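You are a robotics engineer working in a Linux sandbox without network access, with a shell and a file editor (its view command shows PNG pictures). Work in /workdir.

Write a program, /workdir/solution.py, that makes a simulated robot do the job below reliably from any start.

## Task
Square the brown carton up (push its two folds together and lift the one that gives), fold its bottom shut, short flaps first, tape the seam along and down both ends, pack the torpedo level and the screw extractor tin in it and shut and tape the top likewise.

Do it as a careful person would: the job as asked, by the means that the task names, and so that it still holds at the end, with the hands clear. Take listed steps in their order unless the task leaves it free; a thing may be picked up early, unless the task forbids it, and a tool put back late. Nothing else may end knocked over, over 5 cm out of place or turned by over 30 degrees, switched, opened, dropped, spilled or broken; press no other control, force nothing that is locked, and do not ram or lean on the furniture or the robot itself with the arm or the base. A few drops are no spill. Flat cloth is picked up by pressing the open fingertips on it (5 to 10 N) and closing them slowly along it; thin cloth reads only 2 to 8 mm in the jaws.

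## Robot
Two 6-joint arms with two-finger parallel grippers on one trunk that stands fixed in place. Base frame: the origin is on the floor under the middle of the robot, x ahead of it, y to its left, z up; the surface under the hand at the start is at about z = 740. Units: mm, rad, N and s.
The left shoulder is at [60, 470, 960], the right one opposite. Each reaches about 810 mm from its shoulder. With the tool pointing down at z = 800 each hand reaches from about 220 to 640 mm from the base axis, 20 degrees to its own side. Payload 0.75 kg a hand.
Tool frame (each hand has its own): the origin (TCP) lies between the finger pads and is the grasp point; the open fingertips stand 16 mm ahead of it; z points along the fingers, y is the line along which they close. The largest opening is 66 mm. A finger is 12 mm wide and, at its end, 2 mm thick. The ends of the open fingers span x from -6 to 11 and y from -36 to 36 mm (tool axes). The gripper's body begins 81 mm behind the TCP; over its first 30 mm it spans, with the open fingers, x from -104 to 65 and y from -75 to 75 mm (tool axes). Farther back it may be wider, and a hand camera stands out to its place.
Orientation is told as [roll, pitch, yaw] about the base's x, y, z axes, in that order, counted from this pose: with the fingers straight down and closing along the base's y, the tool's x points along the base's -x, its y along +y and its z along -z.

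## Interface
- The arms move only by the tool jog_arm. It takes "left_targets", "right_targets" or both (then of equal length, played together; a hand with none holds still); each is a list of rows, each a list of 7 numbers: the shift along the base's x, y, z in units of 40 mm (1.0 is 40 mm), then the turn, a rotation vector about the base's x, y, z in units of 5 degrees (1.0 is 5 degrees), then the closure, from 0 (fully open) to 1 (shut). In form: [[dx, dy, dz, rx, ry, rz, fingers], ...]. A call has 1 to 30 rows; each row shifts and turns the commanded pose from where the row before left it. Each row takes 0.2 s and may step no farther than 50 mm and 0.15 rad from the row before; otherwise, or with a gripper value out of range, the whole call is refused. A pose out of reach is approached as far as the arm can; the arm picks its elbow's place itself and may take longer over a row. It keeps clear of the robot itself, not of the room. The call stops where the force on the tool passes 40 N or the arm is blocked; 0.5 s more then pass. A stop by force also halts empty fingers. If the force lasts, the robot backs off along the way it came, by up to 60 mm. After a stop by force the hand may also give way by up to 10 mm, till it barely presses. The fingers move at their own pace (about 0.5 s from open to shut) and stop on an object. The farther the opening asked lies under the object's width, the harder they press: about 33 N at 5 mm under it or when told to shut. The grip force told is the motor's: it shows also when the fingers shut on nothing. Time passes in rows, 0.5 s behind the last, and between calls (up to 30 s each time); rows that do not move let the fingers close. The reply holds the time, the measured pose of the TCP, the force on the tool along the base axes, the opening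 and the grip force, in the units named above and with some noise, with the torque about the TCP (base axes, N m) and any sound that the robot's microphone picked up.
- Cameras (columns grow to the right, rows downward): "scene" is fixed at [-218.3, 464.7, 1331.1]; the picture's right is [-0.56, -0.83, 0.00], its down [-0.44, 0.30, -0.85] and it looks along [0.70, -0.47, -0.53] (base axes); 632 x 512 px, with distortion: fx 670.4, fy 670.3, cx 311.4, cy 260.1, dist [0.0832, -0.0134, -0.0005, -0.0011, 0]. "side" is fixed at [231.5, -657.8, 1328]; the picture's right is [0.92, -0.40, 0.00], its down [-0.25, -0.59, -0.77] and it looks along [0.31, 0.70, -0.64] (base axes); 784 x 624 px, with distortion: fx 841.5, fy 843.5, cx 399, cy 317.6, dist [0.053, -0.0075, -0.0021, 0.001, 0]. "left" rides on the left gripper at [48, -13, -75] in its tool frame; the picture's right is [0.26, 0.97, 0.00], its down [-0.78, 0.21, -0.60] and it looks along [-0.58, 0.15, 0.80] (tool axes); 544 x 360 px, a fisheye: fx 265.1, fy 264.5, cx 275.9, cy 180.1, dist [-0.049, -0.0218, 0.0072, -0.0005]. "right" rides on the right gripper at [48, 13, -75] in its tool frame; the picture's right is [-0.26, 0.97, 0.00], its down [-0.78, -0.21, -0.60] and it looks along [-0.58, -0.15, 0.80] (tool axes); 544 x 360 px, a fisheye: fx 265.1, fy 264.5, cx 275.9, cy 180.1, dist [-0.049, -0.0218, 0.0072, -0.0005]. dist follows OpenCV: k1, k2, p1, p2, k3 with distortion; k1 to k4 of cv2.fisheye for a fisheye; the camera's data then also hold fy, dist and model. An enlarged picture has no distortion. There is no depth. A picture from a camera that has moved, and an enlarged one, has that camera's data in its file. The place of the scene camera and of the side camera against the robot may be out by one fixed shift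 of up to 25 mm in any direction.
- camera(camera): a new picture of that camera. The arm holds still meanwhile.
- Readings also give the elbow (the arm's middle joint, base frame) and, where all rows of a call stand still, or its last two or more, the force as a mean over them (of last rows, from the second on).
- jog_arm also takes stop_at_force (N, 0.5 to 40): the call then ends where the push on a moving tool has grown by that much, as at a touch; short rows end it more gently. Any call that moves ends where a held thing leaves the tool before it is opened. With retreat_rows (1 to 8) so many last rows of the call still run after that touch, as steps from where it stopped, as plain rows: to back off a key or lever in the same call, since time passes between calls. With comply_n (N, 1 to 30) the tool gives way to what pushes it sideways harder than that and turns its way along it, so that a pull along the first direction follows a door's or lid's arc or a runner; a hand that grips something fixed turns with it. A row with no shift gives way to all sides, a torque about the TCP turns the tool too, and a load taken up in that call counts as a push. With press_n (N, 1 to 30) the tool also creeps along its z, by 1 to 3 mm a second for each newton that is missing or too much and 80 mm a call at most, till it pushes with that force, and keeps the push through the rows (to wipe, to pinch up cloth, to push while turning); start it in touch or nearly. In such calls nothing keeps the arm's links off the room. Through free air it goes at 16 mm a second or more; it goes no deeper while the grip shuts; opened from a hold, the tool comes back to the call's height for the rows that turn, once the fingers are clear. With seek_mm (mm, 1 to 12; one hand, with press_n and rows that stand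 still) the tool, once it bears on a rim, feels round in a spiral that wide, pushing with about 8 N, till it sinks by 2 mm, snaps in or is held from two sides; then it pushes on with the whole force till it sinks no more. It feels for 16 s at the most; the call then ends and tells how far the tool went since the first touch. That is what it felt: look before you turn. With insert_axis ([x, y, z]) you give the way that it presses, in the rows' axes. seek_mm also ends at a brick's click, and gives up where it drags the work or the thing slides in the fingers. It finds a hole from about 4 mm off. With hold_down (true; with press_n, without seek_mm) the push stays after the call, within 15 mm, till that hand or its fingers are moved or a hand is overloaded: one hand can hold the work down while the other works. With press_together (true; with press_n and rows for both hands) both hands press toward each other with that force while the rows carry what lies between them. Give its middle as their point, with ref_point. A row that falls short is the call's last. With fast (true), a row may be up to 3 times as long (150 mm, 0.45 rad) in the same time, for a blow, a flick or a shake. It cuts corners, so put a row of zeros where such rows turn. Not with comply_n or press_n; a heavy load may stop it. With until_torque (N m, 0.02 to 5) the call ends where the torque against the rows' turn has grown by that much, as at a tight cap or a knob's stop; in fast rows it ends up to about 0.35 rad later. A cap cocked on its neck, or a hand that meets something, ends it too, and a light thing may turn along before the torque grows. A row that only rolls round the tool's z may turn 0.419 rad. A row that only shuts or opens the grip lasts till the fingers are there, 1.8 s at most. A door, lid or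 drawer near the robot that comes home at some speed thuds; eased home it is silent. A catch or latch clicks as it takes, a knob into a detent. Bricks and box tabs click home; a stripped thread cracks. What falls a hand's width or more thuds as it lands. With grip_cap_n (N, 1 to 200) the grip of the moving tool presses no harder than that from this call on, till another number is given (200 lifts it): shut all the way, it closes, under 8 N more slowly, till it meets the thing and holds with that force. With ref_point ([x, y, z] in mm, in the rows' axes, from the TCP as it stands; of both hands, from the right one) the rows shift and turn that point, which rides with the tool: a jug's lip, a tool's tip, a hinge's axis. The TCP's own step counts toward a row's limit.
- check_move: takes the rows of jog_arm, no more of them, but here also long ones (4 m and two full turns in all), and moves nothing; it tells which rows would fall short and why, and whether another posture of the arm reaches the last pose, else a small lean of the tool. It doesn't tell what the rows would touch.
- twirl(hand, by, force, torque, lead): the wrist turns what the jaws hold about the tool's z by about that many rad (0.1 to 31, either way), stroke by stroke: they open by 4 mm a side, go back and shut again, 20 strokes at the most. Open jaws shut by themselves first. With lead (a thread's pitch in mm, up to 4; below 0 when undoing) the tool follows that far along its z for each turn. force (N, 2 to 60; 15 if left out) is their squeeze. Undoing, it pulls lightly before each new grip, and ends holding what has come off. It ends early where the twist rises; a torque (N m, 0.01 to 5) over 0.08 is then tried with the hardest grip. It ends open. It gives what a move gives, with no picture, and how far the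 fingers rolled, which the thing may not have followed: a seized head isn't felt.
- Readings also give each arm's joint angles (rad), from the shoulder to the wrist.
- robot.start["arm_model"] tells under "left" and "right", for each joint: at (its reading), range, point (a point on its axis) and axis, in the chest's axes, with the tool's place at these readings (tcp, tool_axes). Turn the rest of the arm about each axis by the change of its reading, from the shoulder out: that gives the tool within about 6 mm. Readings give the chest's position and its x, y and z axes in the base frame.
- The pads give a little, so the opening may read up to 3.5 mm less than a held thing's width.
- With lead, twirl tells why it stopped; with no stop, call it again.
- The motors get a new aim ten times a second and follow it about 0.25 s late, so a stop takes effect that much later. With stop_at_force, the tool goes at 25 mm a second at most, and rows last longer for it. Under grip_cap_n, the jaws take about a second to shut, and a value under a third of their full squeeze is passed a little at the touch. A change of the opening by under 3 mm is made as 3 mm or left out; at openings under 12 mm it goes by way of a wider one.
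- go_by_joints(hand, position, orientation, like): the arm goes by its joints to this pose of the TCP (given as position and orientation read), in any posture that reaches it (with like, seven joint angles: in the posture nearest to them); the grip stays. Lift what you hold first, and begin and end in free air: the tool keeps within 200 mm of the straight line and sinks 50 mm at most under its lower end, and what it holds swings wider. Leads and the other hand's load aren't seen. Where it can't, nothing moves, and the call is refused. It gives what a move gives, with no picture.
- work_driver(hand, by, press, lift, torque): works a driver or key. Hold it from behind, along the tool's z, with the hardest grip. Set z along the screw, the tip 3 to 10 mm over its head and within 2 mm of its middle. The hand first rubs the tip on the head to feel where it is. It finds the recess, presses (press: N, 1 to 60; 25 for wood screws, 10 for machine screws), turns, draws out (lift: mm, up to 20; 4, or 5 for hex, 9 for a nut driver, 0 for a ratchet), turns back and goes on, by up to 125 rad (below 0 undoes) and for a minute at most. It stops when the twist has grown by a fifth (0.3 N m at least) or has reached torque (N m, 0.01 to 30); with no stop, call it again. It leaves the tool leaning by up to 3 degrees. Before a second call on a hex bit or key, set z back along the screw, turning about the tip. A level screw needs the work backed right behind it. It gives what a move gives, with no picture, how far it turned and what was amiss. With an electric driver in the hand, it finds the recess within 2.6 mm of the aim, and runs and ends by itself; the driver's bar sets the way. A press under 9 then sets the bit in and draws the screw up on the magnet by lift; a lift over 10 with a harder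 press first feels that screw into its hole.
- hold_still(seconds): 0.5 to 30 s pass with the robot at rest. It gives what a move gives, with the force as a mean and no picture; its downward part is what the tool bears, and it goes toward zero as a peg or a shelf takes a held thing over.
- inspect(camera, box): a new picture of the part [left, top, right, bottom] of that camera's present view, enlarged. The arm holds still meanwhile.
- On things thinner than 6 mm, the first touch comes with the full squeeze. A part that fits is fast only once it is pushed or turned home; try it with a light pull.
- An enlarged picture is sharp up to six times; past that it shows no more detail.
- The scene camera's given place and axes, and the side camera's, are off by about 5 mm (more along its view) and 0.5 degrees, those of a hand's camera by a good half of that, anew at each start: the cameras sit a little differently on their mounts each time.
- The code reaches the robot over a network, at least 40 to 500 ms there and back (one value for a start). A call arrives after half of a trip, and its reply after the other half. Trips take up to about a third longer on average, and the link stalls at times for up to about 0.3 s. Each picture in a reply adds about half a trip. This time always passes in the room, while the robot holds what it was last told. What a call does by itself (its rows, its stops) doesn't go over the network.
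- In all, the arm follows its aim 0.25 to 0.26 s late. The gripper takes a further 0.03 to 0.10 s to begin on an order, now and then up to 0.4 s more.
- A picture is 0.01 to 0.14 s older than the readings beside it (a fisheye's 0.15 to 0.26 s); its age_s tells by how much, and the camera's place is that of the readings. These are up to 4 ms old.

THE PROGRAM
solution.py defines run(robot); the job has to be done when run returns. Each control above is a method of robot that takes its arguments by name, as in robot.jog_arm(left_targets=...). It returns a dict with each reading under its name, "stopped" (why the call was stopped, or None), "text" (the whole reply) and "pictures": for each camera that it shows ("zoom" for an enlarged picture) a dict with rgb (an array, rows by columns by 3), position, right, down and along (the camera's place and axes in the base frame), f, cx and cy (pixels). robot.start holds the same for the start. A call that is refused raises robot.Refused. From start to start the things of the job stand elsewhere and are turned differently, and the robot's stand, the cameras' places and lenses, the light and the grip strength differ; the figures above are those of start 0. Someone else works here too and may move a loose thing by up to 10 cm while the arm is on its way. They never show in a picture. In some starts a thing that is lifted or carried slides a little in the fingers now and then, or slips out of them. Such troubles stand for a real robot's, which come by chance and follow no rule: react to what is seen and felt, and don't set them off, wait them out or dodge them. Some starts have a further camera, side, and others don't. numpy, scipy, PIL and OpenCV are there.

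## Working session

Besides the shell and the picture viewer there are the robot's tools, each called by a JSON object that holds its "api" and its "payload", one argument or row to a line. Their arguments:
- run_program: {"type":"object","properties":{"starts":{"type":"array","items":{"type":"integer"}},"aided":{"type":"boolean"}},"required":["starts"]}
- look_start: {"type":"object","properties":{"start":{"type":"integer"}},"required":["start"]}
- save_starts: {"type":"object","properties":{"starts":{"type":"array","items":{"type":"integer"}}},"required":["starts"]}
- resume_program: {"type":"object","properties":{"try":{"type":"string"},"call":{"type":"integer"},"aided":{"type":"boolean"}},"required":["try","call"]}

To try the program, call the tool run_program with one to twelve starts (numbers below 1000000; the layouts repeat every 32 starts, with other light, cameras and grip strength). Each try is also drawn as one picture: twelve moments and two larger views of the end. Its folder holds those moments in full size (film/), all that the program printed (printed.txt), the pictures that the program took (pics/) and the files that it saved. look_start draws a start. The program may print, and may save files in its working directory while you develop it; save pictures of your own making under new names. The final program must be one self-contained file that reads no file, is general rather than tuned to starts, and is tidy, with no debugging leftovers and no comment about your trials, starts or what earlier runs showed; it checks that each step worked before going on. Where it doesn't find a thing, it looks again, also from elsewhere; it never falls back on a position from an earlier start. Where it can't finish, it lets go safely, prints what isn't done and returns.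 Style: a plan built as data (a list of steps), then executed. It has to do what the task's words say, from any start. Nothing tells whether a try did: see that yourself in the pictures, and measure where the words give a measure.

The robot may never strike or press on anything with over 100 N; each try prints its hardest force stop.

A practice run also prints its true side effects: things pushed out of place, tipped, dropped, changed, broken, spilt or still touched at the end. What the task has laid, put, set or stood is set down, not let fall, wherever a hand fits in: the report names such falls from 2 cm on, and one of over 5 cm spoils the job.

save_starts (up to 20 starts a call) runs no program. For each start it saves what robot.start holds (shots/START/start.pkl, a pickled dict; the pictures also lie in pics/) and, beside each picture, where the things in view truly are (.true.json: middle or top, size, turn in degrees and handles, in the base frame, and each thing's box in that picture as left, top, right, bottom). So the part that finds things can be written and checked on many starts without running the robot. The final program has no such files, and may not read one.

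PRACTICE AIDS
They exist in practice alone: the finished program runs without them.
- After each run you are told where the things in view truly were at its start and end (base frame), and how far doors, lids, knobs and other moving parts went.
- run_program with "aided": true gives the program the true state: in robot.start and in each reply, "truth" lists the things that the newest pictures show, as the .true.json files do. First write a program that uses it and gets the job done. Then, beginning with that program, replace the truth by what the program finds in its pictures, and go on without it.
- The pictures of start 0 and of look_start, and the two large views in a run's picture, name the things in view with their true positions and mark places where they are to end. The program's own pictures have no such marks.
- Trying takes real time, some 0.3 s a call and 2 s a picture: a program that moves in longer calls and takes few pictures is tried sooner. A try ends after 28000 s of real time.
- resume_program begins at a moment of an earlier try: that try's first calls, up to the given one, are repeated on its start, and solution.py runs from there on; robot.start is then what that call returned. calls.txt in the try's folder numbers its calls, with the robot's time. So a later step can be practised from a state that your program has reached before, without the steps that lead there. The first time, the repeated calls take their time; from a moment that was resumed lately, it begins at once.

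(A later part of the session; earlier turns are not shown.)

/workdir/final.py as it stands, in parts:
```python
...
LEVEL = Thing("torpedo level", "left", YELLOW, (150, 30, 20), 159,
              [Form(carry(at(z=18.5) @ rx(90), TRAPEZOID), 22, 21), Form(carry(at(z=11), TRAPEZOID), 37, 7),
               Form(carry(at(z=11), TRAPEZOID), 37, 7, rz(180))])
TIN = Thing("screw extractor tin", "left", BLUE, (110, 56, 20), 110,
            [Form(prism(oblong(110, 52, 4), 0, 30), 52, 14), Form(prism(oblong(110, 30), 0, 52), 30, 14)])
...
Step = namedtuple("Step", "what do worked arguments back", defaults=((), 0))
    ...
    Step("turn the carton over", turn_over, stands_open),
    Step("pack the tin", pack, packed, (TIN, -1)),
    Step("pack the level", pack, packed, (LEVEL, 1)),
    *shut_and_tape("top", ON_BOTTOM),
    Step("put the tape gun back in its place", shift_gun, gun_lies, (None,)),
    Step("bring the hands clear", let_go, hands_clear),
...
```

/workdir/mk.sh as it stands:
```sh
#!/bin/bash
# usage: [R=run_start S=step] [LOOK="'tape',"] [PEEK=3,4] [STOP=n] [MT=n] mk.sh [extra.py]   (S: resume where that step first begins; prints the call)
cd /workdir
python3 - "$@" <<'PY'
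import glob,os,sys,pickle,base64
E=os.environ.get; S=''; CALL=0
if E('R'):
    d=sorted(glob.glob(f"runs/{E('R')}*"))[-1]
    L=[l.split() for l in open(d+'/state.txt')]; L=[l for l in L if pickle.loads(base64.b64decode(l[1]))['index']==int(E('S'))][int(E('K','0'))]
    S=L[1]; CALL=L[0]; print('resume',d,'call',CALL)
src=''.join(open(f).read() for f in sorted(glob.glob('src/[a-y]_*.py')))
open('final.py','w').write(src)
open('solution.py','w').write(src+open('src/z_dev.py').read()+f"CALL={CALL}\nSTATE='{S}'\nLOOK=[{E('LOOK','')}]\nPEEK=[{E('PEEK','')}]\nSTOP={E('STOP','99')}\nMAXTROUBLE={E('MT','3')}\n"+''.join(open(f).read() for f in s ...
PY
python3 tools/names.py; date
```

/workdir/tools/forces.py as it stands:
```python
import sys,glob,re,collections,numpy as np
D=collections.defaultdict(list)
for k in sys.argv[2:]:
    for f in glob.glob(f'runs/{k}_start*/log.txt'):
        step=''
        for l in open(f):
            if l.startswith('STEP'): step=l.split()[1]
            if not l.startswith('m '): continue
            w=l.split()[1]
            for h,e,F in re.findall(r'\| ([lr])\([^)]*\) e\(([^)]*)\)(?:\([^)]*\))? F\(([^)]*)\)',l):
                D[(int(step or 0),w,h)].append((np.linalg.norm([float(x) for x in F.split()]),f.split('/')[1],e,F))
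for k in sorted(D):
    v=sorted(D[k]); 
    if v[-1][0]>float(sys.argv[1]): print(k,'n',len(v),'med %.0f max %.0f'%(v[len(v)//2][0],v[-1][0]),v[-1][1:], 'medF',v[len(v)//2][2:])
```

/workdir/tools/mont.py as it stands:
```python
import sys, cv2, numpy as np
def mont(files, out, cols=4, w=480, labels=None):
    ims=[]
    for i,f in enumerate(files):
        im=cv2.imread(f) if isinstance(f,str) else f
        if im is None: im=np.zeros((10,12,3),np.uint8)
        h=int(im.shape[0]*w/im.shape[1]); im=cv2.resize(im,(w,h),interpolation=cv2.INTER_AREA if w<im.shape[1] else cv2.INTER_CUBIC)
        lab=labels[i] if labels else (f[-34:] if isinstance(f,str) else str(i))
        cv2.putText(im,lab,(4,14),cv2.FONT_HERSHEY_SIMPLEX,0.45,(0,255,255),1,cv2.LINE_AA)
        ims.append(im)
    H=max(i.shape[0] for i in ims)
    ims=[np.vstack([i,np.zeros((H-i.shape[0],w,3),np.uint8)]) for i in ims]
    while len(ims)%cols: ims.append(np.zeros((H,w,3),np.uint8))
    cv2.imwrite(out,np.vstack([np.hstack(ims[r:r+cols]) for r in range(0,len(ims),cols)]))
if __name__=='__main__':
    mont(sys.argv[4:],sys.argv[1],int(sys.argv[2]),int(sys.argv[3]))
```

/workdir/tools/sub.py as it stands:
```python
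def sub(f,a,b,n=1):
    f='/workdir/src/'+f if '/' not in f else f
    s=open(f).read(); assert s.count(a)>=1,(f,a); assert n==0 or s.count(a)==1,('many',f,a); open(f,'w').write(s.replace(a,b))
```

{"api": "resume_program", "payload": {
  "try": "092_start37",
  "call": 331,
  "aided": true
}}

```text
start 37: the program ran to its end; ended at 838 s after 86 calls; force stops 0; side effects: none; picture: runs/096_start37/film.png
truly, at the start (base frame, mm): brown carton middle [365.0, -68.0, 742.0], turned -104.0 degrees; torpedo level middle [439.0, 254.0, 759.0], turned 108.0 degrees; brown carton inside top [322.0, -57.0, 828.0], turned -104.0 degrees; screw extractor tin middle [275.0, 212.0, 755.0], turned 144.0 degrees; brown carton left wall middle [374.0, -34.0, 749.0], turned to 2.0 degrees (shut 90.0, open 0.0); brown carton left bottom flap middle [287.0, -12.0, 749.0], turned to 0.0 degrees (shut 90.0, open 0.0); brown carton front bottom flap middle [274.0, -45.0, 742.0], turned to 0.0 degrees (shut 90.0, open 0.0); brown carton back wall middle [324.0, -233.0, 752.0], turned to 178.0 degrees (shut 90.0, open 0.0); brown carton left top flap middle [461.0, -56.0, 749.0], turned to 0.0 degrees (shut 90.0, open 0.0); brown carton front top flap middle [457.0, -91.0, 742.0], turned to 0.0 degrees (shut 90.0, open 0.0); brown carton back bottom flap middle [233.0, -210.0, 752.0], turned to 0.0 degrees (shut 90.0, open 0.0); brown carton back top flap middle [415.0, -256.0, 752.0], turned to 0.0 degrees (shut 90.0, open 0.0); brown carton right wall middle [316.0, -267.0, 745.0], turned to 2.0 degrees (shut 90.0, open 0.0); brown carton right bottom flap middle [229.0, -245.0, 745.0], turned to -0.0 degrees (shut 90.0, open 0.0); brown carton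 right top flap middle [403.0, -289.0, 745.0], turned to -0.0 degrees (shut 90.0, open 0.0); leaflet middle [682.0, -158.0, 873.0], turned -98.0 degrees
truly, at the end (base frame, mm): brown carton middle [446.0, -35.0, 792.0], turned -27.0 degrees; red tape gun middle [510.0, -571.0, 769.0], turned 11.0 degrees; brown carton back wall middle [363.0, -187.0, 792.0], turned to 88.3 degrees (shut 90.0, open 0.0); brown carton right wall middle [513.0, -166.0, 792.0], turned to 91.7 degrees (shut 90.0, open 0.0)
truly, parts that move: brown carton left wall turns from 90 (shut) to 0 (open) degrees: 2 at the start, 2 to 135 on the way, 91.7 at the end; brown carton left bottom flap turns from 90 (shut) to 0 (open) degrees: 0 at the start, 0 to 127.5 on the way, 89.8 at the end; brown carton front bottom flap turns from 90 (shut) to 0 (open) degrees: 0 at the start, -1.3 to 90.3 on the way, 90 at the end; brown carton back wall turns from 90 (shut) to 0 (open) degrees: 178 at the start, 45 to 178 on the way, 88.3 at the end; brown carton left top flap turns from 90 (shut) to 0 (open) degrees: 0 at the start, 0 to 124.8 on the way, 90 at the end; brown carton front top flap turns from 90 (shut) to 0 (open) degrees: 0 at the start, -2.5 to 90.3 on the way, 90.3 at the end; brown carton back bottom flap turns from 90 (shut) to 0 (open) degrees: 0 at the start, -0.7 to 90.3 on the way, 90 at the end; brown carton back top flap turns from 90 (shut) to 0 (open) degrees: 0 at the start, -1 to 90.3 on the way, 90.1 at the end
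```

```bash
cd /workdir; grep -E "^m |leaf|STEP" runs/096_start37/log.txt | sed -E 's/^   true.*(leaf [^|#]*).*(roller \([^)]*\)).*/      \1 \2/; s/^   true.*(leaf [^|#]*).*/      \1/' | cut -c1-90 | sed -n 8,44p
```

```text
      leaf (682 -158) -98.0 
m fetch_gun:1/take:23 #343 | r(476 -596 768) e(1 0 0) F(-6 3 4) w22
      leaf (682 -158) -98.0 
m fetch_gun:7 #345 | r(473 -594 834) e(-3 2 -10) F(0 2 -13) w22
      leaf (682 -158) -98.0 
STEP 21 tape the top t=712/36
m tape:16 #347 | r(599 -398 1321) e(21 -3 -8) F(2 0 -10) w22
      leaf (682 -158) -98.0  roller (-38 -370 594)
m tape:16 #349 | r(508 -396 1190) e(-9 -1 1)(-1 6 1) F(2 0 -11) w22
      leaf (682 -158) -98.0  roller (-202 -208 151)
m tape:16 #351 | r(570 -180 1082) e(-1 0 3) F(-15 -6 -8) w22
      leaf (682 -158) -98.0  roller (13 -162 43)
      leaf (682 -158) -98.0  roller (14 -163 43)
m tape:20 #354 | r(585 -201 981) e(-7 -2 4) F(4 2 4) w22
      leaf (683 -158) -98.0 
m tape:21 #356 | r(582 -195 971) e(-1 0 -6) F(-12 -5 -5) w22
      leaf (684 -159) -98.0 
m tape:23 #358 | r(559 -178 962) e(-11 11 -15)(-1 1 4) F(31 3 -4) w23 TEXT heard: rip
      leaf (684 -159) -98.0 
m tape:24 #360 | r(561 -172 1009) e(-9 17 -11)(-1 1 4) F(5 -5 -13) w24 TEXT heard: rip, sn
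      leaf (684 -159) -98.0  roller (-2 -136 -29)
m tape:26 #362 | r(555 -162 1058) e(-15 27 -4)(1 2 3) F(-15 -5 -13) w22 TEXT heard: rip
      leaf (684 -159) -98.0  roller (12 -97 26)
m tape:27 #364 | r(551 -166 1050) e(6 3 -8) F(25 9 1) w22
      leaf (684 -159) -98.0  roller (4 -102 15)
m tape:28 #366 | r(543 -172 1043) e(-2 -4 2) F(16 6 17) w22 TEXT heard: rip
      leaf (684 -159) -98.0  roller (0 -92 10)
m tape:31 #368 | r(459 -128 1037) e(-7 1 1) F(15 6 15) w22 TEXT heard: rip, rip
      leaf (684 -159) -98.0  roller (1 22 11)
m tape:32 #370 | l(295 -37 916) e(2 -1 -10) F(4 -13 -2) w66
      leaf (684 -159) -98.0  roller (-1 24 10)
m tape:33 #372 | l(408 8 913) e(2 3 7) F(-14 10 1) w66
      leaf (684 -159) -98.0  roller (1 27 11)
m tape:34 #374 | l(400 -24 866) e(-2 0 4) F(3 -2 3) w66
      leaf (684 -159) -98.0  roller (0 28 11)
m tape:35 #376 | l(398 -27 864) e(-4 -3 2) F(7 -6 15) w66
      leaf (684 -159) -98.0  roller (0 28 11)
```

```bash
cd /workdir; STOP=5 ./mk.sh
```

```text
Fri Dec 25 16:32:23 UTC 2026
```

{"api": "run_program", "payload": {
  "starts": [102],
  "aided": true
}}

```text
start 102: the program ran to its end; ended at 188 s after 99 calls; force stops 0; side effects: none; picture: runs/097_start102/film.png
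truly, at the start (base frame, mm): brown carton middle [461.0, -243.0, 742.0], turned -67.0 degrees; torpedo level middle [358.0, -20.0, 759.0], turned 170.0 degrees; brown carton inside top [420.0, -260.0, 828.0], turned -67.0 degrees; screw extractor tin middle [429.0, 136.0, 755.0], turned -157.0 degrees; brown carton back bottom flap middle [441.0, -436.0, 752.0], turned to 0.0 degrees (shut 90.0, open 0.0); brown carton front bottom flap middle [375.0, -280.0, 742.0], turned to 0.0 degrees (shut 90.0, open 0.0); brown carton left bottom flap middle [365.0, -246.0, 749.0], turned to 0.0 degrees (shut 90.0, open 0.0); brown carton back wall middle [527.0, -400.0, 752.0], turned to 178.0 degrees (shut 90.0, open 0.0); brown carton left wall middle [448.0, -211.0, 749.0], turned to 2.0 degrees (shut 90.0, open 0.0); brown carton right bottom flap middle [458.0, -467.0, 745.0], turned to -0.0 degrees (shut 90.0, open 0.0); brown carton right wall middle [541.0, -432.0, 745.0], turned to 2.0 degrees (shut 90.0, open 0.0); brown carton back top flap middle [614.0, -364.0, 752.0], turned to 0.0 degrees (shut 90.0, open 0.0); brown carton front top flap middle [548.0, -207.0, 742.0], turned to 0.0 degrees (shut 90.0, open 0.0); brown carton left top flap middle [531.0, -176.0, 749.0], turned to 0.0 degrees (shut 90.0, open 0.0); brown carton right top flap middle [624.0, -397.0, 745.0], turned to -0.0 degrees (shut 90.0, open 0.0); red tape gun middle [423.0, -650.0, 769.0], turned 19.0 degrees
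truly, at the end (base frame, mm): brown carton middle [395.0, -93.0, 742.0], turned -90.0 degrees; torpedo level middle [543.0, 334.0, 759.0], turned 180.0 degrees; brown carton inside top [351.0, -94.0, 828.0], turned -90.0 degrees; screw extractor tin middle [539.0, 404.0, 755.0], turned -180.0 degrees; brown carton right wall middle [396.0, -232.0, 827.0], turned to 78.4 degrees (shut 90.0, open 0.0); brown carton back wall middle [395.0, -127.0, 912.0], turned to 101.6 degrees (shut 90.0, open 0.0); brown carton left wall middle [395.0, 11.0, 827.0], turned to 78.4 degrees (shut 90.0, open 0.0); brown carton right top flap middle [486.0, -232.0, 826.0], turned to 0.0 degrees (shut 90.0, open 0.0); brown carton right bottom flap middle [306.0, -233.0, 826.0], turned to 0.0 degrees (shut 90.0, open 0.0); brown carton left bottom flap middle [305.0, 11.0, 827.0], turned to 0.0 degrees (shut 90.0, open 0.0); brown carton back top flap middle [489.0, -127.0, 912.0], turned to 0.0 degrees (shut 90.0, open 0.0); brown carton back bottom flap middle [302.0, -128.0, 912.0], turned to 0.0 degrees (shut 90.0, open 0.0); brown carton left top flap middle [485.0, 12.0, 827.0], turned to 0.0 degrees (shut 90.0, open 0.0); brown carton front bottom flap middle [301.0, -94.0, 742.0], turned to 0.3 degrees (shut 90.0, open 0.0); brown carton front top flap middle [489.0, -93.0, 743.0], turned to 1.2 degrees (shut 90.0, open 0.0); red tape gun middle [510.0, -570.0, 769.0], turned 11.0 degrees
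truly, parts that move: brown carton back bottom flap turns from 90 (shut) to 0 (open) degrees: 0 at the start, 0 to 0 on the way, 0 at the end; brown carton front bottom flap turns from 90 (shut) to 0 (open) degrees: 0 at the start, 0 to 0.3 on the way, 0.3 at the end; brown carton left bottom flap turns from 90 (shut) to 0 (open) degrees: 0 at the start, 0 to 0 on the way, 0 at the end; brown carton back wall turns from 90 (shut) to 0 (open) degrees: 178 at the start, 45 to 178 on the way, 101.6 at the end; brown carton left wall turns from 90 (shut) to 0 (open) degrees: 2 at the start, 2 to 135 on the way, 78.4 at the end; brown carton right bottom flap turns from 90 (shut) to 0 (open) degrees: -0 at the start, -0 to -0 on the way, 0 at the end; brown carton right wall turns from 90 (shut) to 0 (open) degrees: 2 at the start, 2 to 135 on the way, 78.4 at the end; brown carton back top flap turns from 90 (shut) to 0 (open) degrees: 0 at the start, 0 to 0 on the way, 0 at the end
```

```bash
cd /workdir; sed -n '/STEP 4/,$p' runs/097_start102/log.txt | cut -c1-170 | head -30; python3 tools/forces.py 33 093 | cut -c1-200 | tail -20
```

```text
STEP 4 square the carton up t=146/248
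m square:41 #86 | l(381 71 798) e(-4 1 -3) F(3 0 4) w0 | r(403 -384 824) e(-5 -5 5) F(10 5 -5) w66
m square:41 #87 | l(386 69 803) e(2 0 1) F(-9 6 4) w0 | r(409 -378 820) e(0 1 0) F(-8 -2 4) w66
m square:41 #88 | l(385 71 754) e(1 2 4) F(-12 12 13) w0 | r(407 -380 769) e(-1 -1 0) F(-3 -1 5) w65
m square:41 #89 | l(392 58 753) e(7 4 4) F(-6 14 12) w0 | r(408 -346 769) e(2 -15 -1) F(-14 -22 14) w66
m square:41 #90 | r(408 -327 842) e(3 -12 -2) F(-1 -15 -6) w66
m square:41 #91 | r(401 -170 927) e(5 0 1) F(-6 -10 2) w66
m square:43 #92 | r(407 -165 930) e(5 0 3) F(-12 -11 17) w66
m square:44 #93 | r(413 -164 936) e(7 -5 3) F(-12 -15 18) w64
m square:45 #94 | l(382 203 982) e(6 -1 1) F(-1 -1 -7) w0
m square:46 #95 | r(407 -64 886) e(7 -3 2) F(-11 -18 12) w64
m square:47 #96 | r(412 -181 966) e(5 2 -8) F(0 1 -8) w66
m is_square:1 #97 | l(378 121 990) e(-3 0 -2) F(-10 7 0) w66 | r(401 -295 997) e(-3 -1 5) F(12 1 -2) w66
  see is_square:1 (397 -92 0 11 0 0 0 0) share 0.88 [0.94 0.82] n 216 cov 0.90
   true (398 -92) 0 z742 tilt 0 wall 78 bottom 0 0 0 0 top 0 0 1 0 #99
HALT
END t=187/314 troubles 0
(6, 'short_flaps:12', 'r') n 12 med 26 max 34 ('093_start44', '8 -3 14', '-10 -29 14') medF ('5 -3 3', '-12 -23 5')
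(7, 'swivel:9', 'l') n 36 med 31 max 35 ('093_start57', '-1 -1 -1', '-18 30 -4') medF ('0 -1 0', '-17 26 -1')
(8, 'long_flaps:29', 'l') n 37 med 24 max 33 ('093_start43', '7 3 -1', '6 -17 28') medF ('9 4 0', '2 8 23')
(13, 'swivel:6/clamp:3', 'l') n 27 med 24 max 33 ('093_start54', '-3 -3 2', '-18 28 0') medF ('-5 -4 2', '-15 19 3')
(13, 'swivel:6/clamp:3', 'r') n 27 med 14 max 35 ('093_start62', '3 -5 -4', '34 7 7') medF ('3 -5 -1', '14 -2 1')
(14, 'turn_over:16', 'l') n 12 med 30 max 37 ('093_start43', '0 1 3', '-15 31 13') medF ('1 0 5', '-11 25 12')
(14, 'turn_over:16', 'r') n 12 med 31 max 37 ('093_start43', '7 -4 11', '-12 -31 17') medF ('2 -3 5', '-11 -26 13')
(15, 'pack:9', 'l') n 12 med 29 max 33 ('093_start59', '3 2 5', '-20 24 -11') medF ('1 -2 4', '-16 22 -10')
(18, 'swivel:9', 'l') n 36 med 31 max 38 ('093_start57', '3 2 -3', '-18 33 1') medF ('-1 -1 -3', '-16 26 1')
```

```bash
cd /workdir; cp final.py old/final_tin_first.py; python3 - <<'E'
import sys; sys.path.insert(0,'tools')
from sub import sub
sub('f_plan.py','''    Step("pack the tin", pack, packed, (TIN, -1)),
    Step("pack the level", pack, packed, (LEVEL, 1)),
''','''    Step("pack the level", pack, packed, (LEVEL, 1)),
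    Step("pack the tin", pack, packed, (TIN, -1)),
''')
E
./mk.sh; cp final.py solution.py; diff old/final_tin_first.py solution.py; python3 tools/mont.py /tmp/m.png 2 400 runs/095_start122/pics/267_left.png runs/095_start122/pics/268_right.png
```

```text
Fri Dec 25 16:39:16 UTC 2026
1541d1540
<     Step("pack the tin", pack, packed, (TIN, -1)),
1542a1542
>     Step("pack the tin", pack, packed, (TIN, -1)),[ WARN:0@0.009] global loadsave.cpp:275 findDecoder imread_('runs/095_start122/pics/267_left.png'): can't open/read file: check file path/integrity
```

View /tmp/m.png

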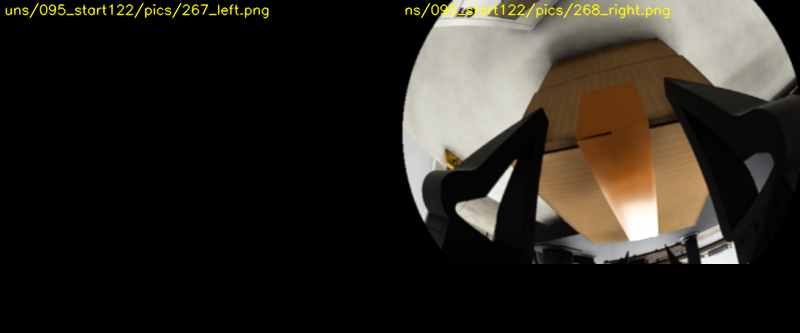

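{"api": "run_program", "payload": {
  "starts": [124,125,126,127,128,129,130,131,132,133,134,135]
}}

```text
start 124: the program ran to its end; ended at 761 s after 406 calls; force stops 0; side effects: none; picture: runs/098_start124/film.png
truly, at the start (base frame, mm): brown carton middle [407.0, -123.0, 742.0], turned -90.0 degrees; torpedo level middle [393.0, 86.0, 759.0], turned -150.0 degrees; brown carton inside top [362.0, -122.0, 828.0], turned -90.0 degrees; screw extractor tin middle [432.0, 210.0, 755.0], turned -179.0 degrees; brown carton back wall middle [405.0, -293.0, 752.0], turned to 178.0 degrees (shut 90.0, open 0.0); brown carton back top flap middle [499.0, -293.0, 752.0], turned to 0.0 degrees (shut 90.0, open 0.0); brown carton back bottom flap middle [312.0, -292.0, 752.0], turned to 0.0 degrees (shut 90.0, open 0.0); brown carton right wall middle [405.0, -328.0, 745.0], turned to 2.0 degrees (shut 90.0, open 0.0); brown carton left wall middle [407.0, -88.0, 749.0], turned to 2.0 degrees (shut 90.0, open 0.0); brown carton front top flap middle [501.0, -124.0, 742.0], turned to 0.0 degrees (shut 90.0, open 0.0); brown carton front bottom flap middle [313.0, -122.0, 742.0], turned to 0.0 degrees (shut 90.0, open 0.0); brown carton right top flap middle [495.0, -328.0, 745.0], turned to -0.0 degrees (shut 90.0, open 0.0); brown carton left top flap middle [497.0, -88.0, 749.0], turned to 0.0 degrees (shut 90.0, open 0.0); brown carton right bottom flap middle [315.0, -327.0, 745.0], turned to -0.0 degrees (shut 90.0, open 0.0); brown carton left bottom flap middle [317.0, -87.0, 749.0], turned to 0.0 degrees (shut 90.0, open 0.0); leaflet middle [725.0, -133.0, 873.0], turned -76.0 degrees
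truly, at the end (base frame, mm): brown carton middle [439.0, -36.0, 792.0], turned -28.0 degrees; torpedo level middle [404.0, -76.0, 766.0], turned 150.0 degrees; brown carton inside top [399.0, -113.0, 748.0], turned -28.0 degrees; screw extractor tin middle [367.0, -137.0, 761.0], turned 153.0 degrees; brown carton back top flap middle [380.0, -152.0, 843.0], turned to 90.1 degrees (shut 90.0, open 0.0); brown carton back wall middle [360.0, -191.0, 792.0], turned to 90.8 degrees (shut 90.0, open 0.0); brown carton right top flap middle [469.0, -150.0, 839.0], turned to 90.0 degrees (shut 90.0, open 0.0); brown carton right wall middle [507.0, -170.0, 792.0], turned to 89.2 degrees (shut 90.0, open 0.0); brown carton left top flap middle [330.0, -76.0, 839.0], turned to 90.0 degrees (shut 90.0, open 0.0); red tape gun middle [426.0, -502.0, 769.0], turned -7.0 degrees; brown carton front top flap middle [419.0, -74.0, 843.0], turned to 90.3 degrees (shut 90.0, open 0.0); brown carton back bottom flap middle [380.0, -152.0, 742.0], turned to 90.0 degrees (shut 90.0, open 0.0); brown carton right bottom flap middle [469.0, -150.0, 745.0], turned to 89.8 degrees (shut 90.0, open 0.0); brown carton left wall middle [292.0, -56.0, 792.0], turned to 89.2 degrees (shut 90.0, open 0.0); brown carton left bottom flap middle [330.0, -76.0, 745.0], turned to 89.7 degrees (shut 90.0, open 0.0); brown carton front bottom flap middle [419.0, -74.0, 742.0], turned to 90.0 degrees (shut 90.0, open 0.0)
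truly, parts that move: brown carton back wall turns from 90 (shut) to 0 (open) degrees: 178 at the start, 45 to 178 on the way, 90.8 at the end; brown carton back top flap turns from 90 (shut) to 0 (open) degrees: 0 at the start, -1.7 to 90.3 on the way, 90.1 at the end; brown carton back bottom flap turns from 90 (shut) to 0 (open) degrees: 0 at the start, 0 to 90.3 on the way, 90 at the end; brown carton right wall turns from 90 (shut) to 0 (open) degrees: 2 at the start, 2 to 135 on the way, 89.2 at the end; brown carton left wall turns from 90 (shut) to 0 (open) degrees: 2 at the start, 2 to 135 on the way, 89.2 at the end; brown carton front top flap turns from 90 (shut) to 0 (open) degrees: 0 at the start, -1.1 to 90.3 on the way, 90.3 at the end; brown carton front bottom flap turns from 90 (shut) to 0 (open) degrees: 0 at the start, 0 to 90.3 on the way, 90 at the end; brown carton right top flap turns from 90 (shut) to 0 (open) degrees: -0 at the start, -0 to 159.3 on the way, 90 at the end
The carton is packed and taped shut.

start 125: the program ran to its end; ended at 751 s after 409 calls; force stops 0; side effects: none; picture: runs/098_start125/film.png
truly, at the start (base frame, mm): brown carton middle [355.0, -54.0, 742.0], turned -103.0 degrees; torpedo level middle [356.0, 171.0, 759.0], turned -51.0 degrees; brown carton inside top [311.0, -43.0, 828.0], turned -103.0 degrees; screw extractor tin middle [455.0, 290.0, 755.0], turned 175.0 degrees; brown carton left bottom flap middle [276.0, 1.0, 749.0], turned to 0.0 degrees (shut 90.0, open 0.0); brown carton front bottom flap middle [264.0, -32.0, 742.0], turned to 0.0 degrees (shut 90.0, open 0.0); brown carton left wall middle [363.0, -20.0, 749.0], turned to 2.0 degrees (shut 90.0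, open 0.0); brown carton back bottom flap middle [224.0, -197.0, 752.0], turned to 0.0 degrees (shut 90.0, open 0.0); brown carton back wall middle [315.0, -219.0, 752.0], turned to 178.0 degrees (shut 90.0, open 0.0); brown carton left top flap middle [450.0, -40.0, 749.0], turned to 0.0 degrees (shut 90.0, open 0.0); brown carton front top flap middle [446.0, -76.0, 742.0], turned to 0.0 degrees (shut 90.0, open 0.0); brown carton right bottom flap middle [220.0, -232.0, 745.0], turned to -0.0 degrees (shut 90.0, open 0.0); brown carton right wall middle [307.0, -253.0, 745.0], turned to 2.0 degrees (shut 90.0, open 0.0); brown carton back top flap middle [407.0, -241.0, 752.0], turned to 0.0 degrees (shut 90.0, open 0.0); brown carton right top flap middle [395.0, -274.0, 745.0], turned to -0.0 degrees (shut 90.0, open 0.0)
truly, at the end (base frame, mm): brown carton middle [448.0, -37.0, 792.0], turned -26.0 degrees; torpedo level middle [412.0, -74.0, 766.0], turned -26.0 degrees; brown carton inside top [411.0, -115.0, 748.0], turned -26.0 degrees; screw extractor tin middle [379.0, -135.0, 761.0], turned 155.0 degrees; brown carton back top flap middle [390.0, -154.0, 843.0], turned to 90.1 degrees (shut 90.0, open 0.0); brown carton back wall middle [372.0, -193.0, 792.0], turned to 89.5 degrees (shut 90.0, open 0.0); brown carton right top flap middle [481.0, -149.0, 839.0], turned to 90.0 degrees (shut 90.0, open 0.0); brown carton left top flap middle [339.0, -82.0, 839.0], turned to 90.0 degrees (shut 90.0, open 0.0); brown carton front top flap middle [429.0, -76.0, 843.0], turned to 90.3 degrees (shut 90.0, open 0.0); brown carton right wall middle [520.0, -168.0, 792.0], turned to 90.5 degrees (shut 90.0, open 0.0); red tape gun middle [514.0, -469.0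, 769.0], turned -1.0 degrees; brown carton back bottom flap middle [390.0, -154.0, 742.0], turned to 90.0 degrees (shut 90.0, open 0.0); brown carton left wall middle [300.0, -63.0, 792.0], turned to 90.5 degrees (shut 90.0, open 0.0); brown carton left bottom flap middle [339.0, -82.0, 745.0], turned to 89.8 degrees (shut 90.0, open 0.0); brown carton front bottom flap middle [429.0, -76.0, 742.0], turned to 90.0 degrees (shut 90.0, open 0.0)
truly, parts that move: brown carton left bottom flap turns from 90 (shut) to 0 (open) degrees: 0 at the start, 0 to 134 on the way, 89.8 at the end; brown carton front bottom flap turns from 90 (shut) to 0 (open) degrees: 0 at the start, 0 to 90.3 on the way, 90 at the end; brown carton left wall turns from 90 (shut) to 0 (open) degrees: 2 at the start, 2 to 135 on the way, 90.5 at the end; brown carton back bottom flap turns from 90 (shut) to 0 (open) degrees: 0 at the start, 0 to 90.3 on the way, 90 at the end; brown carton back wall turns from 90 (shut) to 0 (open) degrees: 178 at the start, 45 to 178 on the way, 89.5 at the end; brown carton left top flap turns from 90 (shut) to 0 (open) degrees: 0 at the start, 0 to 126.5 on the way, 90 at the end; brown carton front top flap turns from 90 (shut) to 0 (open) degrees: 0 at the start, -1.3 to 90.3 on the way, 90.3 at the end; brown carton right bottom flap turns from 90 (shut) to 0 (open) degrees: -0 at the start, -0 to 161.2 on the way, 89.8 at the end
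The carton is packed and taped shut.

start 126: the program ran to its end; ended at 831 s after 448 calls; force stops 0; side effects: none; picture: runs/098_start126/film.png
truly, at the start (base frame, mm): brown carton middle [388.0, -113.0, 742.0], turned -89.0 degrees; torpedo level middle [322.0, 72.0, 759.0], turned 10.0 degrees; brown carton inside top [344.0, -113.0, 828.0], turned -89.0 degrees; screw extractor tin middle [541.0, 154.0, 755.0], turned -58.0 degrees; brown carton back wall middle [390.0, -283.0, 752.0], turned to 178.0 degrees (shut 90.0, open 0.0); brown carton back bottom flap middle [297.0, -284.0, 752.0], turned to 0.0 degrees (shut 90.0, open 0.0); brown carton front bottom flap middle [295.0, -114.0, 742.0], turned to 0.0 degrees (shut 90.0, open 0.0); brown carton left wall middle [388.0, -78.0, 749.0], turned to 2.0 degrees (shut 90.0, open 0.0); brown carton back top flap middle [484.0, -281.0, 752.0], turned to 0.0 degrees (shut 90.0, open 0.0); brown carton left bottom flap middle [298.0, -79.0, 749.0], turned to 0.0 degrees (shut 90.0, open 0.0); brown carton front top flap middle [482.0, -112.0, 742.0], turned to 0.0 degrees (shut 90.0, open 0.0); brown carton left top flap middle [478.0, -77.0, 749.0], turned to 0.0 degrees (shut 90.0, open 0.0); red tape gun middle [483.0, -511.0, 769.0], turned -14.0 degrees; leaflet middle [741.0, -117.0, 873.0], turned -95.0 degrees
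truly, at the end (base frame, mm): brown carton middle [446.0, -26.0, 792.0], turned -24.0 degrees; torpedo level middle [412.0, -66.0, 766.0], turned -28.0 degrees; brown carton inside top [411.0, -105.0, 748.0], turned -24.0 degrees; screw extractor tin middle [381.0, -130.0, 762.0], turned -25.0 degrees; brown carton back top flap middle [391.0, -144.0, 843.0], turned to 90.1 degrees (shut 90.0, open 0.0); brown carton back wall middle [373.0, -184.0, 792.0], turned to 89.1 degrees (shut 90.0, open 0.0); brown carton right top flap middle [482.0, -136.0, 839.0], turned to 90.1 degrees (shut 90.0, open 0.0); brown carton left top flap middle [338.0, -74.0, 839.0], turned to 90.0 degrees (shut 90.0, open 0.0); brown carton front top flap middle [429.0, -65.0, 843.0], turned to 90.3 degrees (shut 90.0, open 0.0); brown carton right wall middle [521.0, -154.0, 792.0], turned to 90.9 degrees (shut 90.0, open 0.0); brown carton back bottom flap middle [391.0, -144.0, 742.0], turned to 90.0 degrees (shut 90.0, open 0.0); red tape gun middle [487.0, -513.0, 769.0], turned -15.0 degrees; brown carton left wall middle [298.0, -56.0, 792.0], turned to 90.9 degrees (shut 90.0, open 0.0); brown carton left bottom flap middle [338.0, -74.0, 745.0], turned to 89.8 degrees (shut 90.0, open 0.0); brown carton front bottom flap middle [429.0, -65.0, 742.0], turned to 90.0 degrees (shut 90.0, open 0.0)
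truly, parts that move: brown carton back wall turns from 90 (shut) to 0 (open) degrees: 178 at the start, 45 to 178 on the way, 89.1 at the end; brown carton back bottom flap turns from 90 (shut) to 0 (open) degrees: 0 at the start, 0 to 90.3 on the way, 90 at the end; brown carton front bottom flap turns from 90 (shut) to 0 (open) degrees: 0 at the start, 0 to 90.3 on the way, 90 at the end; brown carton left wall turns from 90 (shut) to 0 (open) degrees: 2 at the start, 2 to 135 on the way, 90.9 at the end; brown carton back top flap turns from 90 (shut) to 0 (open) degrees: 0 at the start, -1.3 to 90.3 on the way, 90.1 at the end; brown carton left bottom flap turns from 90 (shut) to 0 (open) degrees: 0 at the start, 0 to 132.2 on the way, 89.8 at the end; brown carton front top flap turns from 90 (shut) to 0 (open) degrees: 0 at the start, -1.3 to 90.3 on the way, 90.3 at the end; brown carton left top flap turns from 90 (shut) to 0 (open) degrees: 0 at the start, 0 to 123.6 on the way, 90 at the end
Trouble in the step 'pack the level': stopped in row 7 (left hand): the held thing left the tool; the commanded pose is now the measured one
The carton is packed and taped shut.

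start 127: the program ran to its end; ended at 852 s after 447 calls; force stops 0; side effects: none; picture: runs/098_start127/film.png
truly, at the start (base frame, mm): brown carton middle [389.0, -139.0, 742.0], turned -76.0 degrees; torpedo level middle [297.0, 102.0, 759.0], turned 142.0 degrees; brown carton inside top [345.0, -149.0, 828.0], turned -76.0 degrees; screw extractor tin middle [591.0, 165.0, 755.0], turned 166.0 degrees; brown carton back wall middle [429.0, -304.0, 752.0], turned to 178.0 degrees (shut 90.0, open 0.0); brown carton back top flap middle [520.0, -282.0, 752.0], turned to 0.0 degrees (shut 90.0, open 0.0); brown carton back bottom flap middle [338.0, -326.0, 752.0], turned to 0.0 degrees (shut 90.0, open 0.0); red tape gun middle [391.0, -534.0, 769.0], turned 3.0 degrees; brown carton front top flap middle [480.0, -117.0, 742.0], turned to 0.0 degrees (shut 90.0, open 0.0); brown carton left wall middle [380.0, -105.0, 749.0], turned to 2.0 degrees (shut 90.0, open 0.0); brown carton front bottom flap middle [298.0, -161.0, 742.0], turned to 0.0 degrees (shut 90.0, open 0.0); brown carton left top flap middle [468.0, -83.0, 749.0], turned to 0.0 degrees (shut 90.0, open 0.0); brown carton left bottom flap middle [293.0, -126.0, 749.0], turned to 0.0 degrees (shut 90.0, open 0.0); leaflet middle [747.0, -187.0, 873.0], turned -98.0 degrees
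truly, at the end (base frame, mm): brown carton middle [442.0, -35.0, 792.0], turned -25.0 degrees; torpedo level middle [405.0, -76.0, 766.0], turned 157.0 degrees; screw extractor tin middle [368.0, -135.0, 761.0], turned 154.0 degrees; brown carton back top flap middle [382.0, -151.0, 843.0], turned to 90.1 degrees (shut 90.0, open 0.0); brown carton back wall middle [364.0, -190.0, 792.0], turned to 88.6 degrees (shut 90.0, open 0.0); brown carton right top flap middle [475.0, -145.0, 839.0], turned to 90.1 degrees (shut 90.0, open 0.0); brown carton left top flap middle [331.0, -80.0, 839.0], turned to 90.0 degrees (shut 90.0, open 0.0); brown carton front top flap middle [424.0, -74.0, 843.0], turned to 90.3 degrees (shut 90.0, open 0.0); brown carton right wall middle [513.0, -164.0, 792.0], turned to 91.4 degrees (shut 90.0, open 0.0); red tape gun middle [393.0, -535.0, 769.0], turned 2.0 degrees; brown carton back bottom flap middle [382.0, -151.0, 742.0], turned to 90.0 degrees (shut 90.0, open 0.0); brown carton left wall middle [293.0, -60.0, 792.0], turned to 91.4 degrees (shut 90.0, open 0.0); brown carton left bottom flap middle [331.0, -80.0, 745.0], turned to 89.8 degrees (shut 90.0, open 0.0); brown carton front bottom flap middle [424.0, -74.0, 742.0], turned to 90.0 degrees (shut 90.0, open 0.0); leaflet middle [747.0, -187.0, 873.0], turned -98.0 degrees
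truly, parts that move: brown carton back wall turns from 90 (shut) to 0 (open) degrees: 178 at the start, 45 to 178 on the way, 88.6 at the end; brown carton back top flap turns from 90 (shut) to 0 (open) degrees: 0 at the start, -0.2 to 90.5 on the way, 90.1 at the end; brown carton back bottom flap turns from 90 (shut) to 0 (open) degrees: 0 at the start, 0 to 90.3 on the way, 90 at the end; brown carton front top flap turns from 90 (shut) to 0 (open) degrees: 0 at the start, -2.2 to 90.3 on the way, 90.3 at the end; brown carton left wall turns from 90 (shut) to 0 (open) degrees: 2 at the start, 2 to 135 on the way, 91.4 at the end; brown carton front bottom flap turns from 90 (shut) to 0 (open) degrees: 0 at the start, 0 to 90.3 on the way, 90 at the end; brown carton left top flap turns from 90 (shut) to 0 (open) degrees: 0 at the start, 0 to 126 on the way, 90 at the end; brown carton left bottom flap turns from 90 (shut) to 0 (open) degrees: 0 at the start, 0 to 128.1 on the way, 89.8 at the end
Trouble in the step 'lay the tape gun down after the bottom': stopped in row 6 (right hand): the held thing left the tool; the commanded pose is now the measured one
The carton is packed and taped shut.

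start 128: the program ran to its end; ended at 991 s after 464 calls; force stops 0; side effects: none; picture: runs/098_start128/film.png
truly, at the start (base frame, mm): brown carton middle [398.0, 5.0, 742.0], turned -86.0 degrees; torpedo level middle [363.0, 255.0, 759.0], turned -127.0 degrees; brown carton inside top [354.0, 2.0, 828.0], turned -86.0 degrees; screw extractor tin middle [561.0, 339.0, 755.0], turned -69.0 degrees; brown carton front bottom flap middle [305.0, -2.0, 742.0], turned to 0.0 degrees (shut 90.0, open 0.0); brown carton left bottom flap middle [306.0, 33.0, 749.0], turned to 0.0 degrees (shut 90.0, open 0.0); brown carton left wall middle [396.0, 40.0, 749.0], turned to 2.0 degrees (shut 90.0, open 0.0); brown carton back bottom flap middle [318.0, -172.0, 752.0], turned to 0.0 degrees (shut 90.0, open 0.0); brown carton back wall middle [412.0, -164.0, 752.0], turned to 178.0 degrees (shut 90.0, open 0.0); brown carton left top flap middle [485.0, 47.0, 749.0], turned to 0.0 degrees (shut 90.0, open 0.0); brown carton front top flap middle [492.0, 12.0, 742.0], turned to 0.0 degrees (shut 90.0, open 0.0); brown carton right bottom flap middle [325.0, -206.0, 745.0], turned to -0.0 degrees (shut 90.0, open 0.0); brown carton right wall middle [415.0, -199.0, 745.0], turned to 2.0 degrees (shut 90.0, open 0.0); brown carton back top flap middle [505.0, -157.0, 752.0], turned to 0.0 degrees (shut 90.0, open 0.0); brown carton right top flap middle [504.0, -192.0, 745.0], turned to -0.0 degrees (shut 90.0, open 0.0); leaflet middle [723.0, -59.0, 873.0], turned -80.0 degrees
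truly, at the end (base frame, mm): brown carton middle [452.0, -34.0, 792.0], turned -26.0 degrees; torpedo level middle [417.0, -74.0, 766.0], turned 154.0 degrees; brown carton inside top [413.0, -112.0, 748.0], turned -26.0 degrees; screw extractor tin middle [381.0, -133.0, 761.0], turned -27.0 degrees; brown carton back top flap middle [393.0, -150.0, 843.0], turned to 90.1 degrees (shut 90.0, open 0.0); brown carton back wall middle [374.0, -189.0, 792.0], turned to 89.6 degrees (shut 90.0, open 0.0); brown carton right top flap middle [483.0, -146.0, 839.0], turned to 90.2 degrees (shut 90.0, open 0.0); brown carton left top flap middle [342.0, -77.0, 839.0], turned to 90.0 degrees (shut 90.0, open 0.0); brown carton front top flap middle [432.0, -72.0, 843.0], turned to 90.3 degrees (shut 90.0, open 0.0); brown carton right wall middle [522.0, -165.0, 792.0], turned to 90.4 degrees (shut 90.0, open 0.0); red tape gun middle [538.0, -441.0, 769.0], turned 0.0 degrees; brown carton back bottom flap middle [393.0, -150.0, 742.0], turned to 90.0 degrees (shut 90.0, open 0.0); brown carton right bottom flap middle [483.0, -146.0, 745.0], turned to 89.8 degrees (shut 90.0, open 0.0); brown carton left wall middle [303.0, -58.0, 792.0], turned to 90.4 degrees (shut 90.0, open 0.0); brown carton left bottom flap middle [342.0, -77.0, 745.0], turned to 89.7 degrees (shut 90.0, open 0.0); brown carton front bottom flap middle [432.0, -72.0, 742.0], turned to 90.0 degrees (shut 90.0, open 0.0)
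truly, parts that move: brown carton front bottom flap turns from 90 (shut) to 0 (open) degrees: 0 at the start, 0 to 90.3 on the way, 90 at the end; brown carton left bottom flap turns from 90 (shut) to 0 (open) degrees: 0 at the start, 0 to 125.1 on the way, 89.7 at the end; brown carton left wall turns from 90 (shut) to 0 (open) degrees: 2 at the start, 2 to 135 on the way, 90.4 at the end; brown carton back bottom flap turns from 90 (shut) to 0 (open) degrees: 0 at the start, 0 to 90.3 on the way, 90 at the end; brown carton back wall turns from 90 (shut) to 0 (open) degrees: 178 at the start, 45 to 178 on the way, 89.6 at the end; brown carton left top flap turns from 90 (shut) to 0 (open) degrees: 0 at the start, 0 to 125.5 on the way, 90 at the end; brown carton front top flap turns from 90 (shut) to 0 (open) degrees: 0 at the start, -1.6 to 90.3 on the way, 90.3 at the end; brown carton right bottom flap turns from 90 (shut) to 0 (open) degrees: -0 at the start, -0 to 163.1 on the way, 89.8 at the end
Trouble in the step 'take the tape gun for the bottom': stopped in row 6 (right hand): the held thing left the tool; the commanded pose is now the measured one
The carton is packed and taped shut.

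start 129: the program ran to its end; ended at 850 s after 400 calls; force stops 0; side effects: none; picture: runs/098_start129/film.png
truly, at the start (base frame, mm): brown carton middle [370.0, -115.0, 742.0], turned -90.0 degrees; torpedo level middle [346.0, 59.0, 759.0], turned 152.0 degrees; brown carton inside top [325.0, -115.0, 828.0], turned -90.0 degrees; screw extractor tin middle [469.0, 207.0, 755.0], turned -39.0 degrees; brown carton left wall middle [370.0, -80.0, 749.0], turned to 2.0 degrees (shut 90.0, open 0.0); brown carton left bottom flap middle [280.0, -80.0, 749.0], turned to 0.0 degrees (shut 90.0, open 0.0); brown carton back bottom flap middle [276.0, -285.0, 752.0], turned to 0.0 degrees (shut 90.0, open 0.0); brown carton left top flap middle [460.0, -80.0, 749.0], turned to 0.0 degrees (shut 90.0, open 0.0); brown carton front bottom flap middle [276.0, -115.0, 742.0], turned to 0.0 degrees (shut 90.0, open 0.0); brown carton back wall middle [370.0, -285.0, 752.0], turned to 178.0 degrees (shut 90.0, open 0.0); brown carton right bottom flap middle [280.0, -320.0, 745.0], turned to -0.0 degrees (shut 90.0, open 0.0); brown carton right wall middle [370.0, -320.0, 745.0], turned to 2.0 degrees (shut 90.0, open 0.0); brown carton front top flap middle [464.0, -115.0, 742.0], turned to 0.0 degrees (shut 90.0, open 0.0); brown carton back top flap middle [464.0, -285.0, 752.0], turned to 0.0 degrees (shut 90.0, open 0.0); brown carton right top flap middle [460.0, -320.0, 745.0], turned to -0.0 degrees (shut 90.0, open 0.0)
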